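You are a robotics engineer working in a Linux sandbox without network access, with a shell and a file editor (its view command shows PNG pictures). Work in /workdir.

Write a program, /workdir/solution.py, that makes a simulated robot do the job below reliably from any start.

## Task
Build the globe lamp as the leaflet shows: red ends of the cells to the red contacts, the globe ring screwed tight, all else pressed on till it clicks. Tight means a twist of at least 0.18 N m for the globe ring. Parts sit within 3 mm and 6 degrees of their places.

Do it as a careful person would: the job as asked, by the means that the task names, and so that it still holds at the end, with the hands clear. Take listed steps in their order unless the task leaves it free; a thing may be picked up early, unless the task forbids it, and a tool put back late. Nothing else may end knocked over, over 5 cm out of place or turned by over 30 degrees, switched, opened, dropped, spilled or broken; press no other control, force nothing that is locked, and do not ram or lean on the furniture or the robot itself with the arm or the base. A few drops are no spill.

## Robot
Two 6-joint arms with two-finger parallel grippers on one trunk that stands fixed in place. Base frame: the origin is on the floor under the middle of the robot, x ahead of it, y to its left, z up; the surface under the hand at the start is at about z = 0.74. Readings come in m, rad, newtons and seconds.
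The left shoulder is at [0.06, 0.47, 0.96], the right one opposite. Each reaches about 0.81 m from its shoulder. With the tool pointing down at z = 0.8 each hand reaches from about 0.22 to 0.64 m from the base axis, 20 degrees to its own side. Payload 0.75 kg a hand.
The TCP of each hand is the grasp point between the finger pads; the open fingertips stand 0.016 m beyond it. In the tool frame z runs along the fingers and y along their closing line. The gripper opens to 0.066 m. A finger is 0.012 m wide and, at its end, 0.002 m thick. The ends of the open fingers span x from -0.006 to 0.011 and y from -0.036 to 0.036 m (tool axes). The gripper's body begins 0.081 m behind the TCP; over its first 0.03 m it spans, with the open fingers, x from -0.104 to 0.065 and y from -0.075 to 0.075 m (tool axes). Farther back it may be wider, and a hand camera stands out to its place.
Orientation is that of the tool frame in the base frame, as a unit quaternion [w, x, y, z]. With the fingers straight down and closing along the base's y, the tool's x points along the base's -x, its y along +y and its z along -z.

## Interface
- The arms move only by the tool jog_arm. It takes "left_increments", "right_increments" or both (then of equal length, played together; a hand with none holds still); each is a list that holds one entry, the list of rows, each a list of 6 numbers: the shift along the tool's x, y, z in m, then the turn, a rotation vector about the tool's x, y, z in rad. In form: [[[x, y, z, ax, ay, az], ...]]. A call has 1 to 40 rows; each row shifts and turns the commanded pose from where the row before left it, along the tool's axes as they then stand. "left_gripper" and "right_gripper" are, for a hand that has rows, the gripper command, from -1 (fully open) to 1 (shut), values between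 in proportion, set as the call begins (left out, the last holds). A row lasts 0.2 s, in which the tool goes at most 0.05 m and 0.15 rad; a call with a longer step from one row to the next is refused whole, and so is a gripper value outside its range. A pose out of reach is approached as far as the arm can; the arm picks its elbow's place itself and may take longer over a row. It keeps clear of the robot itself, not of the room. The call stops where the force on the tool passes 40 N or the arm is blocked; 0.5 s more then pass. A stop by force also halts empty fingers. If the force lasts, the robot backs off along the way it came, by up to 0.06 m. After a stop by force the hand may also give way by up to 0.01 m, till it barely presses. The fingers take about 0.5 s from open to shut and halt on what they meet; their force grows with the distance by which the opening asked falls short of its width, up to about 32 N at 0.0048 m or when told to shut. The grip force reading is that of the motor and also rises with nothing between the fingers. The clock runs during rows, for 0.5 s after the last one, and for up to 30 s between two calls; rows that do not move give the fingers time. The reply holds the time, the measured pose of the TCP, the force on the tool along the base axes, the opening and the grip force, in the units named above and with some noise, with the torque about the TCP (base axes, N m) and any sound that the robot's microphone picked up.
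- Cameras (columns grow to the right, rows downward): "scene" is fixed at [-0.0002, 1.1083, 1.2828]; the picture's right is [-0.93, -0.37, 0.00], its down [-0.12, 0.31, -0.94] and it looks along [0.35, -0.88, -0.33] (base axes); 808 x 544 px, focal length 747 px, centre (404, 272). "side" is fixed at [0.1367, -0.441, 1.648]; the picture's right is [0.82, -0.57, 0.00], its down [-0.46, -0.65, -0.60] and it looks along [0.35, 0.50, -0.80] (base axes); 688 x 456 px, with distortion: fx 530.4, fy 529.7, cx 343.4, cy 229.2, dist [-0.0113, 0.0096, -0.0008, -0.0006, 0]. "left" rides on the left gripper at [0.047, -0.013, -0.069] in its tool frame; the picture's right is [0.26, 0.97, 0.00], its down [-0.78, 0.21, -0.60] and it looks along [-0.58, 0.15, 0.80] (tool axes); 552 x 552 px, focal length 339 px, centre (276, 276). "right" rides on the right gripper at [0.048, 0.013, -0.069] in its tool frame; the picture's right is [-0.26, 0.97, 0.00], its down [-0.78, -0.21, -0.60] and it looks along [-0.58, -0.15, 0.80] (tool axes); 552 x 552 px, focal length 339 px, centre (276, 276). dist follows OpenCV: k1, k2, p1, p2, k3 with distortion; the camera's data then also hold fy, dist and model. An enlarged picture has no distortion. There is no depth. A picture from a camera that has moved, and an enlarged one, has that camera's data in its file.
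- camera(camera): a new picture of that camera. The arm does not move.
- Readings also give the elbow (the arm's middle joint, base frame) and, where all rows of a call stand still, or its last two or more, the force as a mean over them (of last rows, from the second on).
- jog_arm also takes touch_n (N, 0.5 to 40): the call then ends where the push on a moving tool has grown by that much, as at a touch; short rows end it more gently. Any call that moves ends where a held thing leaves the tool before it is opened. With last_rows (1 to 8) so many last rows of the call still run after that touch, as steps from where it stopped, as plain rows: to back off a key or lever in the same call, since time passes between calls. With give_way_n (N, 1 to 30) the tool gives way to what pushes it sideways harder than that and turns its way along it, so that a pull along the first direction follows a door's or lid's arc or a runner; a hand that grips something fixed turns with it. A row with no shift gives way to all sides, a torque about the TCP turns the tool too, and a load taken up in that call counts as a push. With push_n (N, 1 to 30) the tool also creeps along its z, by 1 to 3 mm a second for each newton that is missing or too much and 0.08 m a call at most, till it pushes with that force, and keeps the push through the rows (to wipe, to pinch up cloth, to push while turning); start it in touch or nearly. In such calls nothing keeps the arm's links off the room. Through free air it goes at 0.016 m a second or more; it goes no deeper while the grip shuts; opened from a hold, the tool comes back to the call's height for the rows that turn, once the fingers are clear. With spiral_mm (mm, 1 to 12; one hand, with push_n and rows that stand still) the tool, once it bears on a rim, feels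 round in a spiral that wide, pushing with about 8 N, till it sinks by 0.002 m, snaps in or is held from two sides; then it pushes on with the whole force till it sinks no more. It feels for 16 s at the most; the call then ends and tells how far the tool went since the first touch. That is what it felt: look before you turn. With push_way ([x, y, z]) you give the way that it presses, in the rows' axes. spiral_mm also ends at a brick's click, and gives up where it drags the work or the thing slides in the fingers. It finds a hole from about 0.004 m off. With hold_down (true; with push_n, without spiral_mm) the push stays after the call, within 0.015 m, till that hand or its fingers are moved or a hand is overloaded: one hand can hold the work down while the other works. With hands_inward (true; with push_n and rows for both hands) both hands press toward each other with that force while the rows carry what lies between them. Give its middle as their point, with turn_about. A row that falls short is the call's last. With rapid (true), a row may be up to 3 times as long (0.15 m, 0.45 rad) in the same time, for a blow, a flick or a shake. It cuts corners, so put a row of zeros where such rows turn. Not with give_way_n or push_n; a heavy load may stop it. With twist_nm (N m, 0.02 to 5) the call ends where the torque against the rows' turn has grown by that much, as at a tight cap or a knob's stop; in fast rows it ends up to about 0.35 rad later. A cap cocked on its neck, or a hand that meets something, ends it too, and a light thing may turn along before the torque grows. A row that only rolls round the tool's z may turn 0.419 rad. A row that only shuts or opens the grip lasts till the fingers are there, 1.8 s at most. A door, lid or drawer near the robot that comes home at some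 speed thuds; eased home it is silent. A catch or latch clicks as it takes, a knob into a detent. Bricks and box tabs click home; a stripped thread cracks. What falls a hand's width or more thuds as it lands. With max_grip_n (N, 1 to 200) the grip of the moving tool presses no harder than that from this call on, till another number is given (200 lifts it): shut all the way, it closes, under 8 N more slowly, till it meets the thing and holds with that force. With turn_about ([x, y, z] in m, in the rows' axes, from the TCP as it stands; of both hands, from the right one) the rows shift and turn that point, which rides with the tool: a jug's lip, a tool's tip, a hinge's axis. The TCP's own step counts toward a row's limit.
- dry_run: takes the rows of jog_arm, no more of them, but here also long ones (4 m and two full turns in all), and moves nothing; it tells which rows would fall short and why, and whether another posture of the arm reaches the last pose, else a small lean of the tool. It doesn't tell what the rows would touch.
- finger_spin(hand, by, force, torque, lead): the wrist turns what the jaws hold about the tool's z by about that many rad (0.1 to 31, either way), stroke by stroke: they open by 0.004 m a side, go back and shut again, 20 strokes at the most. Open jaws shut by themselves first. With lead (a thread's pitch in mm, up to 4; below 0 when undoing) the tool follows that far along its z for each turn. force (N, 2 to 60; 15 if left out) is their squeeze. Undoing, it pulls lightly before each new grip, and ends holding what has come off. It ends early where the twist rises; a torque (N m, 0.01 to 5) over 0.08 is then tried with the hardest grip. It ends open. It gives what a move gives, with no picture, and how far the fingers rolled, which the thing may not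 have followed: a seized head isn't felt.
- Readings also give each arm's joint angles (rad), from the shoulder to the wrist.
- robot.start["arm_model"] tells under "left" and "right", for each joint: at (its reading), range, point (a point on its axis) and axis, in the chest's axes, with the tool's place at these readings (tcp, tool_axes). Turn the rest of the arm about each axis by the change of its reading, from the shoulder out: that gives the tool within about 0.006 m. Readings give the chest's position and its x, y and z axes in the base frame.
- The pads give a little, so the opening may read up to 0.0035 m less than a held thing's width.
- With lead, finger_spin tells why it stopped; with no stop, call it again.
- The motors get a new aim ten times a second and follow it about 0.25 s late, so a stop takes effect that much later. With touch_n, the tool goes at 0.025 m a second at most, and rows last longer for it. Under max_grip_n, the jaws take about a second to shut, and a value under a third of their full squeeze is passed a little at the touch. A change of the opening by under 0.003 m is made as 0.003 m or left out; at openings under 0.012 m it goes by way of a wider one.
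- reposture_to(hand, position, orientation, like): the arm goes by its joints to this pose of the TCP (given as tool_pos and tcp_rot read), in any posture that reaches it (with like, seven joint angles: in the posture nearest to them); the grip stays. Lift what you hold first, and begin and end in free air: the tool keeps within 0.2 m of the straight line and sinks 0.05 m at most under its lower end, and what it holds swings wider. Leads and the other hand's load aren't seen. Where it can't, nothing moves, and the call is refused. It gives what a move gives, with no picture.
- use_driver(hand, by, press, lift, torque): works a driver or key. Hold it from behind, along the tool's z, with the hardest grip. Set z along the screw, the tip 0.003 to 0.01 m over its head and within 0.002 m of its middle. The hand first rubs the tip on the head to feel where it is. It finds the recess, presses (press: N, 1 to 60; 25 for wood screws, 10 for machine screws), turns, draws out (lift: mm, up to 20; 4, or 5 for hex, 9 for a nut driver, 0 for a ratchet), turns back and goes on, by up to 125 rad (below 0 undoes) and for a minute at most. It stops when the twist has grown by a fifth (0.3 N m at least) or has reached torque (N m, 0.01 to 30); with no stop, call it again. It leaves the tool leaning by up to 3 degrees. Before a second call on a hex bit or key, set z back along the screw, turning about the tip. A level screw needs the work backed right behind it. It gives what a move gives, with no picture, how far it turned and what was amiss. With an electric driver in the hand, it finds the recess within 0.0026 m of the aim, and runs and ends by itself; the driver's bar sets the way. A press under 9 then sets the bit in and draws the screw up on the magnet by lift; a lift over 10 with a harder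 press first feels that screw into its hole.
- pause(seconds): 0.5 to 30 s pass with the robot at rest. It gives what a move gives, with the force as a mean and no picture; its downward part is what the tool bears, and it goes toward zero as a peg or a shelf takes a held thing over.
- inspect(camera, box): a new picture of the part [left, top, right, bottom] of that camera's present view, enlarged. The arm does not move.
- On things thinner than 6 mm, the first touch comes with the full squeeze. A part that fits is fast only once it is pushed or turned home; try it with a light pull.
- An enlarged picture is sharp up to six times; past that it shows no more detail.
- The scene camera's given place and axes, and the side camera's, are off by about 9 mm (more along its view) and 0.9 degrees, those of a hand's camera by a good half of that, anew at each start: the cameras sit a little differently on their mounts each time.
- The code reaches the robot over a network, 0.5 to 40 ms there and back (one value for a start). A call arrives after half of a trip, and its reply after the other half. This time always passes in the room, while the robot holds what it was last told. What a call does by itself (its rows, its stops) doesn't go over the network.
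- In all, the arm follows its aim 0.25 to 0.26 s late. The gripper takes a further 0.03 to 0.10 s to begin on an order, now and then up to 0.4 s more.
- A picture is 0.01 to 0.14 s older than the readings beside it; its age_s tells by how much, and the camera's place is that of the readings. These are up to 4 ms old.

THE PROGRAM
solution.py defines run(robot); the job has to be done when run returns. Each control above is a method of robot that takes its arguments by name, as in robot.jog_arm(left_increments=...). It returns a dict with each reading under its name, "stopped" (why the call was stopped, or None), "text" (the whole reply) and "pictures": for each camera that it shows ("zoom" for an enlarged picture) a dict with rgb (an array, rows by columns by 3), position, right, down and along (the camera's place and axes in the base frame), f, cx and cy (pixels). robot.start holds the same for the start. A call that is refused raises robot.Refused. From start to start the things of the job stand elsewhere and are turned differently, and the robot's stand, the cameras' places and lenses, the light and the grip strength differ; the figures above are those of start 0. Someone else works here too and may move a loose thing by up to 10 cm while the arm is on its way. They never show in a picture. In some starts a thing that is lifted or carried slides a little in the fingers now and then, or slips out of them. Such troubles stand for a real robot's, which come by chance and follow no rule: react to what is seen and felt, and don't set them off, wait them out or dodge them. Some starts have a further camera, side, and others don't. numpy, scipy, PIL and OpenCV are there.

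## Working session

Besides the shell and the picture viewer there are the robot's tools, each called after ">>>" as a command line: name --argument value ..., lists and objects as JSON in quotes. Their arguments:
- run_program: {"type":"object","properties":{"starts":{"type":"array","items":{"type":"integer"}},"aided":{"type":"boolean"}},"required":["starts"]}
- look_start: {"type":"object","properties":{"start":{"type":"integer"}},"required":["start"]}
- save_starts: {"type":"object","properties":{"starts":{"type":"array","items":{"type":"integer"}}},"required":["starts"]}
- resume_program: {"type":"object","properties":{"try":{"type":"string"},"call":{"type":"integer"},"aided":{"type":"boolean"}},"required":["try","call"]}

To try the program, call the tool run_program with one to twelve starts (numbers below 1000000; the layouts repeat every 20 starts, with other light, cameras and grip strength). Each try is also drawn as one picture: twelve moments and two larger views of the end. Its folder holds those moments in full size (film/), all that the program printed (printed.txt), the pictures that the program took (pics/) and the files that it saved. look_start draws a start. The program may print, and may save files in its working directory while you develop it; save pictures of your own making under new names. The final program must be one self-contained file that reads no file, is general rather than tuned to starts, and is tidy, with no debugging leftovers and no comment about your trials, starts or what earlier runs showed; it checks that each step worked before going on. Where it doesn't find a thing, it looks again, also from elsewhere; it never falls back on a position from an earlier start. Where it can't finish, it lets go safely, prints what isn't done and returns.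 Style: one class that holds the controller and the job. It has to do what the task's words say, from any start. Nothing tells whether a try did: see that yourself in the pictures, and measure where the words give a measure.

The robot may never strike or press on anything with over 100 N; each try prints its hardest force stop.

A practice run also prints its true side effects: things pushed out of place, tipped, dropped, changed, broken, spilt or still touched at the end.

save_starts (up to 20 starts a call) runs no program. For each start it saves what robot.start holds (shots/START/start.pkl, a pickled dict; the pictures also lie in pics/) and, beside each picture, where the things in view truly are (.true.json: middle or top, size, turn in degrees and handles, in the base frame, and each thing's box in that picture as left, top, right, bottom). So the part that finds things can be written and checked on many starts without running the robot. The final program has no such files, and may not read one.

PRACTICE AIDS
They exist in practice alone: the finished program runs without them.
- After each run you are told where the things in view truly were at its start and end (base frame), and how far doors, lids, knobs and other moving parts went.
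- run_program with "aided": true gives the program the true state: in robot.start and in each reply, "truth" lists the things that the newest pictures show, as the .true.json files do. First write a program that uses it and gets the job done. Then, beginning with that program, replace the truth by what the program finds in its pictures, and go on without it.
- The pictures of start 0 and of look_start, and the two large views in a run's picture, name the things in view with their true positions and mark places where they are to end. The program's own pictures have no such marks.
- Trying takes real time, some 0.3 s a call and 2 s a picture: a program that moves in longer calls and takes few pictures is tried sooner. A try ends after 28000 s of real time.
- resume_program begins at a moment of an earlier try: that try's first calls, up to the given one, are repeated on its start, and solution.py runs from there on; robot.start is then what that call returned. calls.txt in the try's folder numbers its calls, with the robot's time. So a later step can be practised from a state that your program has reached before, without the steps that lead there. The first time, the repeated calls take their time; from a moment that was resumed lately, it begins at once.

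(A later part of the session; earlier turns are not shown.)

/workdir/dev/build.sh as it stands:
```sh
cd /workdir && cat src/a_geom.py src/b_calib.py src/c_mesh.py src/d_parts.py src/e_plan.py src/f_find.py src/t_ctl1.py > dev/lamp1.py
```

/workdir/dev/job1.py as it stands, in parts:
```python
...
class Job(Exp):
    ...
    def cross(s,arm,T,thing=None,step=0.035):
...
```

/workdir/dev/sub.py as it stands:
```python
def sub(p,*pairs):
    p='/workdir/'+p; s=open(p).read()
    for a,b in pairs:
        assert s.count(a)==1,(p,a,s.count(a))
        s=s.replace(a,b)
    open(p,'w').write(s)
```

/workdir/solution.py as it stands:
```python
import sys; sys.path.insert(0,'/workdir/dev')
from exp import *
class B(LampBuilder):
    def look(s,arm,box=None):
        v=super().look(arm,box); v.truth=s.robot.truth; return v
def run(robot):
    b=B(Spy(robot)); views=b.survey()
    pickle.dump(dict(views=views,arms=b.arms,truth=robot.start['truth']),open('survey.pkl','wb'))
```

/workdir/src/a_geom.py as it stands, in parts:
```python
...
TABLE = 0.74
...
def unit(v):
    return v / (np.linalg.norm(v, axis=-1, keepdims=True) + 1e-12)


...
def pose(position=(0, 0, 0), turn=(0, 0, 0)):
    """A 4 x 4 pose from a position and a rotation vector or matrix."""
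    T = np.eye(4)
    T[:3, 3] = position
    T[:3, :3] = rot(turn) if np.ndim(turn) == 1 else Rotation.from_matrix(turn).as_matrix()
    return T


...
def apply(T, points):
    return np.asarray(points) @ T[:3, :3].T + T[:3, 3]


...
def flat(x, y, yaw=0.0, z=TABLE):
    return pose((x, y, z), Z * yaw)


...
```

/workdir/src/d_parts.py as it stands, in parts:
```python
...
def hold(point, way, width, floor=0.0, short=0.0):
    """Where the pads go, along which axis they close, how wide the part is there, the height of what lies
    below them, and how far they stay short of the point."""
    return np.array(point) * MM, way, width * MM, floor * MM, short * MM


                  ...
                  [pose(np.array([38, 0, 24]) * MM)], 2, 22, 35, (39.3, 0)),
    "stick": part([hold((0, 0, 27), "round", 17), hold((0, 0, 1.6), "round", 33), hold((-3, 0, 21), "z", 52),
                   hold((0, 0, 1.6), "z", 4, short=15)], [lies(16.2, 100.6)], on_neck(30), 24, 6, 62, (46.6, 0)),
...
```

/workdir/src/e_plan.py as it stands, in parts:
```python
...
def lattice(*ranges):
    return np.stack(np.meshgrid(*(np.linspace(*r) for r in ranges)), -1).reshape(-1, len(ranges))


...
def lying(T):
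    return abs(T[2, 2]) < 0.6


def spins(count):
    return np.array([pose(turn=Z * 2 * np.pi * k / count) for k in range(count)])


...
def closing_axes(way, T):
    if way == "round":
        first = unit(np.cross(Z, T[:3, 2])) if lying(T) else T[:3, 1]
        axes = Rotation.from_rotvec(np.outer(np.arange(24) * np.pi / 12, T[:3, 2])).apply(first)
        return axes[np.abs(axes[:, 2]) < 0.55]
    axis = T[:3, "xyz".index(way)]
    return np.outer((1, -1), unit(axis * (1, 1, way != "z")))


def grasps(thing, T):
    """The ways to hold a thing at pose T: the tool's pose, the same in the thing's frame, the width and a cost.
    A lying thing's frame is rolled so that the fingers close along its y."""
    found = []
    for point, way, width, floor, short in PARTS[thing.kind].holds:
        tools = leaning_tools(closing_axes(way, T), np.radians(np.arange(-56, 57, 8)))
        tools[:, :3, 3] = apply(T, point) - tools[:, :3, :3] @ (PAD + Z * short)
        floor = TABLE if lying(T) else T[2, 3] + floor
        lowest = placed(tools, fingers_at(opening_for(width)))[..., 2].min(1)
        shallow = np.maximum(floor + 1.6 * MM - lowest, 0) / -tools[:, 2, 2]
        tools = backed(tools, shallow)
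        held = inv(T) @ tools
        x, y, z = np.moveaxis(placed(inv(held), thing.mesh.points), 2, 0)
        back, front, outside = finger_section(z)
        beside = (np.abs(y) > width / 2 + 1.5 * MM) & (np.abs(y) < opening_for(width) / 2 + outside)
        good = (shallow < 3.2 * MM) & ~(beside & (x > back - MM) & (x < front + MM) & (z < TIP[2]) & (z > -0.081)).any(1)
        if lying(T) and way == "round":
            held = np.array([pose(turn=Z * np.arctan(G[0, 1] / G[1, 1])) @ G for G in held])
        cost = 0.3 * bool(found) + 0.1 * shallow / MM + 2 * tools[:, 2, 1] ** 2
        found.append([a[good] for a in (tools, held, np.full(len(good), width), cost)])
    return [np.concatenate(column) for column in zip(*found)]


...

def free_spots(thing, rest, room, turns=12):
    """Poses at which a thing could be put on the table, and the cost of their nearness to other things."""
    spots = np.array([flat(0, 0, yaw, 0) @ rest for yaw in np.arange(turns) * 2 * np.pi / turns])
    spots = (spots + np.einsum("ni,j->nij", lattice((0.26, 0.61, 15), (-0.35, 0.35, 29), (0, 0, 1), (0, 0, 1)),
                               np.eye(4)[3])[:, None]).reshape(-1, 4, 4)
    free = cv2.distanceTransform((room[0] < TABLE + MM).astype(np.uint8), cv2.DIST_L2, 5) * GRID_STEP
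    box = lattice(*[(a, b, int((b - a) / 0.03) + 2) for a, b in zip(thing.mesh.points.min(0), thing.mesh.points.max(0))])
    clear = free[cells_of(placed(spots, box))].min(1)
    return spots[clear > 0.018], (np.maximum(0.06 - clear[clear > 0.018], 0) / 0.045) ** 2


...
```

```bash
cd /workdir/dev && python3 - <<'EOF'
from sub import sub
sub('src/d_parts.py',('hold((-3, 0, 21), "z", 52)','hold((-3, 0, 21), "lengthwise", 52)'))
sub('src/e_plan.py',('''        first = unit(np.cross(Z, T[:3, 2])) if lying(T) else T[:3, 1]
        axes = Rotation.from_rotvec(np.outer(np.arange(24) * np.pi / 12, T[:3, 2])).apply(first)
        return axes[np.abs(axes[:, 2]) < 0.55]
    axis = T[:3, "xyz".index(way)]
    return np.outer((1, -1), unit(axis * (1, 1, way != "z")))
''','''        first, count = (unit(np.cross(Z, T[:3, 2])), 48) if lying(T) else (T[:3, 1], 24)
        axes = Rotation.from_rotvec(np.outer(circle(count), T[:3, 2])).apply(first)
        return axes[np.abs(axes[:, 2]) < 0.55]
    return np.outer((1, -1), unit(T[:3, 2] * (1, 1, 0)) if way == "lengthwise" else T[:3, "xyz".index(way)])
'''),('floor = TABLE if lying(T) else','floor = apply(T, thing.mesh.points)[:, 2].min() if lying(T) else'),
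('''def spins(count):
    return np.array([pose(turn=Z * 2 * np.pi * k / count) for k in range(count)])''','''def circle(count):
    return np.arange(count) * 2 * np.pi / count


def spins(count):
    return np.array([pose(turn=Z * angle) for angle in circle(count)])'''),
('''    spots = np.array([flat(0, 0, yaw, 0) @ rest for yaw in np.arange(turns) * 2 * np.pi / turns])
    spots = (spots + np.einsum("ni,j->nij", lattice((0.26, 0.61, 15), (-0.35, 0.35, 29), (0, 0, 1), (0, 0, 1)),
                               np.eye(4)[3])[:, None]).reshape(-1, 4, 4)
''','''    places = np.array([pose(place) for place in lattice((0.26, 0.61, 15), (-0.35, 0.35, 29), (0, 0, 1))])
    spots = (places[:, None] @ spins(12) @ rest).reshape(-1, 4, 4)
'''),('def free_spots(thing, rest, room, turns=12):','def free_spots(thing, rest, room):'))
EOF
sh build.sh; export OMP_NUM_THREADS=1; (python3 t12.py 4 6 9 3 > o1.txt 2>&1 &  python3 t12.py 13 15 16 17 > o2.txt 2>&1; wait); cat o1.txt o2.txt
```

```text
4 1s+2s base 7.0/inf l l16 (0.51 -0.00 -77)->(0.29 -0.03 -90) | cell R0.6 w18 l8>0 | cell R1.5 w18 l15>0 | cover R0.2 w13 l8>8 | stick L6.7 w4 l34>34 L2.6 w17 l40>61 | globe L0.0 w42 l0>0 | ring L0.6 w58 l8>8 | hat L0.4 w54 l8>8
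6 1s+7s base 5.9/13.2 l l16 (0.45 0.01 -119)->(0.34 0.00 -90) | cell R0.3 w18 l16>16 | cell R0.4 w18 l8>8 | cover R0.3 w13 l8>8 | stick L6.6 w4 l34>34 L2.6 w17 l40>61 | globe L4.3 w42 l32>32 | ring L0.4 w58 l8>8 | hat L0.6 w54 l16>16
9 1s+1s base 8.9/inf l l24 (0.51 0.10 146)->(0.34 0.02 -120) | cell R0.3 w18 l11>8 | cell R1.5 w18 l17>8 | cover R2.4 w43 l32>32 | stick L3.7 w17 l41>61 | globe L0.0 w42 l0>0 | ring L0.4 w58 l8>8 | hat L4.2 w54 l40>40 L0.4 w54 l0>0
3 1s+2s base 10.5/15.0 l l0 (0.36 0.24 22)->(0.31 0.15 -90) | cell R1.3 w18 l24>24 | cell R1.6 w18 l16>16 | cover R1.8 w13 l32>32 | stick R4.5 w17 l16>16 L2.7 w17 l48>53 | globe L1.0 w42 l24>24 | ring L0.7 w58 l8>8 | hat L2.7 w54 l24>24
13 1s+4s base 5.6/inf l l16 (0.55 0.04 -98)->(0.31 0.00 -90) | cell R0.1 w18 l0>0 | cell R0.3 w18 l0>0 | cover R0.1 w13 l0>0 | stick R8.5 w4 l49>49 R3.1 w17 l48>53 | globe L0.4 w42 l16>16 | ring L0.4 w58 l8>8 | hat L0.9 w54 l8>8
15 1s+2s base 5.5/7.5 r l8 (0.35 -0.08 -113)->(0.31 -0.08 -90) | cell R0.3 w18 l16>16 | cell R0.3 w18 l0>0 | cover R0.0 w13 l0>0 | stick L6.8 w33 l41>40 L2.6 w17 l40>61 | globe R0.1 w42 l8>8 | ring L0.8 w58 l24>24 | hat R4.6 w54 l40>40 R0.4 w54 l8>8
16 1s+1s base 5.5/21.1 l l16 (0.47 0.03 11)->(0.31 0.00 -90) | cell R0.4 w18 l8>0 | cell R1.4 w18 l15>0 | cover R0.0 w13 l0>0 | stick L6.2 w4 l34>34 L2.6 w17 l40>61 | globe L0.1 w42 l8>8 | ring L0.4 w58 l8>8 | hat L0.7 w54 l16>16
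17 1s+1s base 8.9/13.5 l l8 (0.41 0.12 -172)->(0.34 0.08 -150) | cell R1.6 w18 l17>8 | cell R3.0 w18 l17>8 | cover R0.7 w13 l16>16 | stick L2.6 w17 l40>61 | globe L0.3 w42 l16>16 | ring L0.4 w58 l8>8 | hat L0.3 w54 l0>0
```

```bash
cd /workdir && ls runs | head -40; ls runs/019*; grep -l "def bear" -r runs dev 2>/dev/null | head; tail -40 runs/017*/printed.txt | cut -c1-220
```

```text
002_start11
003_start11
004_start11
004_start16
005_start7
006_start3
007_start3
008_start3
009_start15
010_start7
011_start7
012_start7
013_start7
014_start7
015_start7
016_start7
017_start7
018_start7
019_start7
020_start7
021_start7
022_start20
022_start21
022_start22
022_start23
022_start24
022_start25
022_start26
022_start27
022_start28
022_start29
calls.txt
film.png
o01base.jpg
printed.txt
solution.py
views.pkl
runs/020_start7/solution.py
runs/021_start7/solution.py
right_gripper_force: 0.1
right_joint angles: [-0.159, -0.476, 0.0, 2.224, 0.021, 1.415, -0.162]
right_elbow: [-0.024, -0.457, 1.2541]
chest position: [-0.0, 0.0, 0.96]
chest axes: [[1.0, 0.0, 0.0001], [0.0, 1.0, 0.0], [-0.0001, 0.0, 1.0]]
fingers rolled: 0.0
strokes: 0
stopped: the jaws are shut, and hold nothing
spun tool [432.1 318.   68.6] lag [  1.1  17.6  -0.9 -14.5  -8.7  11.6] F [4.8, -0.9, 3.3] open 47.5 12.5
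   base 0.86 [-0.6  0.4  0.3  0.8  0.6 -5.1]
0.936 [[  2.2  15.3 999.9]
 [-50.    0.2  36.2]]
   [10 finger_spin] {'fingers rolled': 2.409, 'strokes': 4}
clock: 333.7
left_tool_pos: [0.4354, 0.3149, 0.7958]
left_tcp_rot: [-0.038, 0.979, -0.201, -0.013]
left_ft_force: [-0.5, -0.2, 4.4]
left_mean force: [-0.37, 0.17, 4.13]
left_ft_torque: [-0.07, -0.16, 0.01]
left_opening: 0.0659
left_gripper_force: 0.0
left_joint angles: [0.426, 0.487, 0.0, 1.824, -0.089, 0.874, -3.061]
left_elbow: [0.236, 0.3899, 1.1971]
right_tool_pos: [0.2647, -0.4986, 1.0016]
right_tcp_rot: [-0.008, 0.0, 1.0, 0.012]
right_ft_force: [-0.1, 0.6, 0.2]
right_mean force: [0.27, 0.18, -0.16]
right_ft_torque: [-0.07, 0.02, -0.03]
right_opening: 0.0659
right_gripper_force: 0.0
right_joint angles: [-0.159, -0.476, 0.0, 2.224, 0.021, 1.415, -0.162]
right_elbow: [-0.024, -0.457, 1.2541]
chest position: [0.0001, 0.0, 0.96]
chest axes: [[1.0, 0.0, 0.0], [0.0, 1.0, 0.0], [0.0, 0.0, 1.0]]
fingers rolled: 2.409
strokes: 4
spun tool [436.6 316.8  56. ] lag [ -9.4 -34.2  34.7  13.5 -10.5 970.9] F [-0.5, -0.2, 4.4] open 65.9 0.0
   base 0.97 [ 6.9 -1.7 -0.3  0.5 -0.3 -8. ]
0.6223776223776224 [[  0.2  15.2 999.9]
 [-50.2   0.   35.4]]
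```

```bash
cd /workdir && cat runs/020_start7/solution.py; cut -c1-200 runs/020_start7/printed.txt | head -70; echo ------; cut -c1-200 runs/021_start7/printed.txt | head -50
```

```text
import sys; sys.path.insert(0,'/workdir/dev')
from job1 import *
def run(robot):
  b=Job(robot,7); b.restore('s7ring')
  try:
    l,r=b.arms; base=b.part('base'); t=b.part('ring'); t.T=raised(b.seat_of(t),0.0033); a=l
    b.grip(a,0.066)
    b.rebase(b.see(a),t,3)
    def rep(tag): print(tag,'q7 %.2f z %.1f'%(b.joints(a)[5],b.tool(a)[2,3]*1000-740),'lag7 %.1f'%((a.aim-b.joints(a))[5]*1000),'tau %.2f'%-torques(b,a)[5],'Fz',b.reply['left_ft_force'][2])
    def look():
        v=b.see(a); b.rebase(v,t,5)
        T1,q=fit([v],t.mesh,t.T,free_to([0.5,0.5,3],[1,1,1]),b.near(t)+fingers_of(v),2*MM); print('ring %.2f'%q,(inv(base.T)@T1)[:3,2:].T*1000,'base yaw %.1f'%np.degrees(heading(base.T))); t.T=T1
    def spot(q7):
        T=downward(t.T[:3,3]+Z*0.0205,0); q,_=postures(a,T); return T@pose(turn=Z*(q[5]-q7)*a.side)
    def bear(F):
        for _ in range(6):
            miss=F-b.reply['left_ft_force'][2]
            if abs(miss)<2: break
            b.send(a,np.linspace(a.aim,a.aim+b.load(a,-Z*miss*1.2),3)[1:])
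    b.glide(a,raised(spot(2.7),0.08),0.035)
    for k in range(5):
        T=spot(2.7); b.glide(a,T,0.035); b.settle(a,T,PAD*(0,0,1),within=(0.6,0.6,1,15,15,15))
        b.grip(a,0,200,3); bear(18); rep('loaded')
        if k==2: b.checkpoint('s7snug')
        step=1.8 if k<2 else 0.3
        for i in range(round(5.4/step)):
            b.send(a,np.linspace(a.aim,a.aim-np.eye(6)[5]*step,round(step/0.1)+1)[1:]); rep('  ')
            if b.heard or abs(torques(b,a)[5])>0.25: break
        look()
        if b.heard or abs(torques(b,a)[5])>0.25: break
        bear(2); b.grip(a,0.066)
    for i in range(14):
        b.send(a,np.linspace(a.aim,a.aim-np.eye(6)[5]*0.04,2)[1:]); rep('  ')
        if i%4==3: look()
  finally: b.dump()
   base 0.97 [-0.4 -0.8  0.1 -0.1 -0.4  9.3]
loaded q7 2.70 z 55.8 lag7 14.9 tau -0.06 Fz 17.4
   q7 0.91 z 55.0 lag7 3.6 tau -0.10 Fz 15.1
   q7 -0.89 z 54.2 lag7 6.8 tau -0.06 Fz 16.5
   q7 -2.69 z 53.4 lag7 4.8 tau -0.05 Fz 14.5
   base 0.84 [-2.6  6.5  0.  -0.2  0.2 76.2]
ring 0.81 [[  3.   13.9 999.9]
 [-49.9   0.   35.6]] base yaw -10.1
loaded q7 2.71 z 54.8 lag7 2.1 tau -0.06 Fz 18.1
   q7 0.91 z 54.2 lag7 -1.8 tau -0.05 Fz 14.3
   q7 -0.89 z 53.1 lag7 -0.6 tau -0.18 Fz 16.0
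   q7 -2.70 z 52.4 lag7 2.6 tau -0.06 Fz 13.9
   base 0.86 [-0.7  0.7 -0.1  0.1  0.3  6.1]
ring 0.85 [[  6.5  18.2 999.8]
 [-50.1   0.1  33.7]] base yaw -9.7
loaded q7 2.71 z 53.7 lag7 0.9 tau -0.03 Fz 16.6
CHECKPOINT s7snug call 43
   q7 2.42 z 53.2 lag7 -0.8 tau -0.13 Fz 14.6
   q7 2.12 z 53.1 lag7 -1.9 tau -0.11 Fz 14.8
   q7 1.82 z 52.9 lag7 -4.9 tau -0.09 Fz 15.0
   q7 1.52 z 52.8 lag7 -1.6 tau -0.09 Fz 15.2
   q7 1.22 z 52.7 lag7 -4.6 tau -0.06 Fz 14.4
   q7 0.92 z 52.6 lag7 -2.7 tau -0.09 Fz 13.8
   q7 0.62 z 52.4 lag7 -2.7 tau -0.06 Fz 12.9
   q7 0.32 z 52.3 lag7 -3.5 tau -0.11 Fz 12.1
   q7 0.03 z 52.1 lag7 -10.7 tau -0.13 Fz 13.3
   q7 -0.28 z 52.1 lag7 -6.6 tau -0.19 Fz 13.7
   q7 -0.57 z 51.8 lag7 -10.7 tau -0.18 Fz 12.9
   q7 -0.88 z 51.7 lag7 -3.4 tau -0.09 Fz 14.2
   q7 -1.18 z 51.5 lag7 -4.8 tau -0.09 Fz 17.6
   q7 -1.48 z 51.3 lag7 -0.9 tau -0.05 Fz 13.8
   q7 -1.78 z 51.2 lag7 -6.2 tau -0.07 Fz 13.0
   q7 -2.08 z 51.1 lag7 -2.9 tau -0.06 Fz 12.1
   q7 -2.38 z 51.1 lag7 -0.8 tau -0.03 Fz 14.0
   q7 -2.68 z 50.7 lag7 -0.4 tau -0.04 Fz 13.1
   base 0.85 [-5.1  1.  -0.   0.2 -0.2 -2.3]
ring 0.75 [[  9.2   6.5 999.9]
 [-50.    0.1  31.8]] base yaw -9.8
loaded q7 2.71 z 51.0 lag7 2.1 tau -0.10 Fz 19.5
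   q7 2.42 z 51.0 lag7 -4.8 tau -0.05 Fz 16.9
   q7 2.12 z 50.7 lag7 -5.9 tau -0.13 Fz 20.8
   q7 1.81 z 50.4 lag7 1.2 tau -0.12 Fz 18.7
   q7 1.52 z 50.1 lag7 -4.0 tau -0.17 Fz 19.8
   q7 1.22 z 49.9 lag7 -6.9 tau -0.12 Fz 18.4
   q7 0.92 z 49.4 lag7 -3.9 tau -0.11 Fz 19.1
   q7 0.61 z 49.1 lag7 -2.8 tau -0.20 Fz 22.2
   q7 0.32 z 48.9 lag7 -6.7 tau -0.18 Fz 19.9
   q7 0.04 z 48.8 lag7 -26.7 tau -0.47 Fz 17.4
   base 0.86 [-0.7  2.9  0.4  0.2  0.8 23.9]
ring 0.94 [[-13.3  -8.  999.9]
 [-51.1   0.2  30.7]] base yaw -8.5
   q7 -0.00 z 48.6 lag7 -25.8 tau -0.45 Fz 17.2
   q7 -0.05 z 47.8 lag7 -23.5 tau -0.42 Fz 16.9
   q7 -0.09 z 46.7 lag7 -17.8 tau -0.35 Fz 15.1
   q7 -0.12 z 46.1 lag7 -26.8 tau -0.44 Fz 15.3
   base 0.80 [ -2.1  -3.1   0.3   0.1   0.4 -45.4]
ring 0.89 [[-14.2 -13.5 999.8]
 [-51.4   0.3  30.7]] base yaw -11.1
   q7 -0.15 z 45.7 lag7 -34.5 tau -0.58 Fz 15.9
   q7 -0.19 z 45.1 lag7 -39.1 tau -0.58 Fz 17.6
   q7 -0.23 z 44.6 lag7 -38.8 tau -0.53 Fz 15.4
   q7 -0.27 z 44.3 lag7 -43.7 tau -0.65 Fz 15.0
   base 0.61 [ -3.1  -4.   -0.1   0.   -0.2 -66.6]
ring 0.89 [[-14.4 -10.7 999.8]
 [-50.8   0.7  30.7]] base yaw -14.9
   q7 -0.32 z 44.0 lag7 -29.7 tau -0.49 Fz 16.8
   q7 -0.35 z 43.9 lag7 -35.1 tau -0.59 Fz 20.5
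   q7 -0.39 z 44.1 lag7 -35.8 tau -0.65 Fz 20.5
   q7 -0.43 z 44.1 lag7 -42.9 tau -0.73 Fz 23.3
   base 1.00 [-0.   1.  -0.3 -0.1 -0.8 15.1]
------
stroke q7 -2.68 z 50.9 lag7 -3.6 tau -0.07 Fz 10.8
   base 0.75 [ -5.5   0.5   0.   -0.1   0.1 -15.3]
ring 0.75 [[  8.8   7.2 999.9]
 [-50.1   0.1  31.9]] base yaw -10.6
   [13 jog_arm] {'stopped in row 22 (left hand)': 'the torque grew by the amount asked; the commanded pose is now the measured one'}
STOP stopped in row 22 (left hand): the torque grew by the amount asked; the commanded pose is now the measured one
stroke q7 -0.14 z 49.0 lag7 0.0 tau 0.34 Fz 0.8
   base 0.89 [ -1.9  -2.8   0.5   0.3   0.9 -51.4]
ring 0.93 [[-13.2  -2.9 999.9]
 [-51.    0.1  30.5]] base yaw -13.5
loaded q7 -0.13 z 48.7 lag7 -7.5 tau 0.19 Fz 15.9
   q7 -0.13 z 48.7 lag7 -22.5 tau -0.00 Fz 17.1
   q7 -0.13 z 48.7 lag7 -37.5 tau -0.21 Fz 17.4
   q7 -0.13 z 48.7 lag7 -52.5 tau -0.41 Fz 15.6
   base 0.89 [ 0.   0.3  0.  -0.1 -0.3  5.9]
ring 0.93 [[-13.   -3.9 999.9]
 [-51.    0.1  30.3]] base yaw -13.2
   base 0.98 [ -2.1  -0.1  -0.2  -0.   -0.  -16.7]
ring 0.93 [[-21.4  -2.  999.8]
 [-50.3  -0.   30.6]] base yaw -14.1
CHECKPOINT s7tight call 28
plan left cost 0.31 lean at goal 0
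hat 0.91 [327.5 210.2 739.8] lean 0
hat 0.86 [328.  209.9 739.9] lean 0
(3, array([-0.1, -0.6,  0.8, -4.7, -0.2,  5. ]))
shut tool [331.7 209.4  17.8] lag [  6.1 -31.2  17.1  14.7  -4.8 -32.4] F [6.1, -3.2, -2.3] open 52.6 28.5
   held on table 0.69 [ 0.2 -0.1 -0.2] [ 0.   0.5 -0.1]
lifted tool [330.9 208.8  47.3] lag [  5.3 -36.3  10.2  10.   -7.5 -34.2] F [-1.9, 1.6, -10.5] open 52.6 29.2
   held lifted 0.55 [-0.  0.  0.] [-0.  -0.1  0.2]
   held hover 0.74 [-0.   0.  -0.1] [ 0.3  0.2 -0.2]
   base 0.42 [ 0.1 -0.  -0.1  0.  -0.  -0.8]
   held gate 0.73 [-0. -0.  0.] [ 0. -0. -0.]
   base 0.44 [-0.3  0.3 -0.  -0.  -0.3  0.8]
   settle (7, array([-0.4, -0.4,  0.4,  5.2,  5.1, -1.1]))
    0.01 [-0.4 -0.2 -1.7  1.5  3.7 -4.1] [-10.4, 5.0, 1.7]
    0.006 [ 0.6  0.6 -0.9  2.1  5.3  0.1] [1.5, -2.6, 7.0]
CHECKPOINT s7overhat call 57
   push 0 [ 0.1 -0.3  0.3  1.   2.   2.4] [1.8, -1.0, 8.6]
   [59 jog_arm] {'heard': 'snap'}
   push 5 [ 0.5 -0.5 -1.  -1.2 -3.  -1.2] [8.5, -3.6, 13.2]
   held pushed 0.78 [ 0.1 -0.  -0. ] [ 0.2  1.2 -0.2]
[[ 16.3  -5.8 999.9]
 [-49.7  -0.5 108.9]]
CHECKPOINT s7hat call 65
plan right cost 2.02 lean at goal 8
route time 0.7408027648925781
cover 0.98 [ 528.1 -154.8  739.3] lean 8
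cover 0.78 [ 528.  -154.7  739.2] lean 8
(1, array([-0.5,  0.2,  0.7, -4.2, -3.1,  1.6]))
shut tool [ 529.9 -154.1   43.3] lag [-1.1 -6.2  4.4  3.9  0.2  0.8] F [-11.6, -8.0, 4.0] open 42.8 28.5
```

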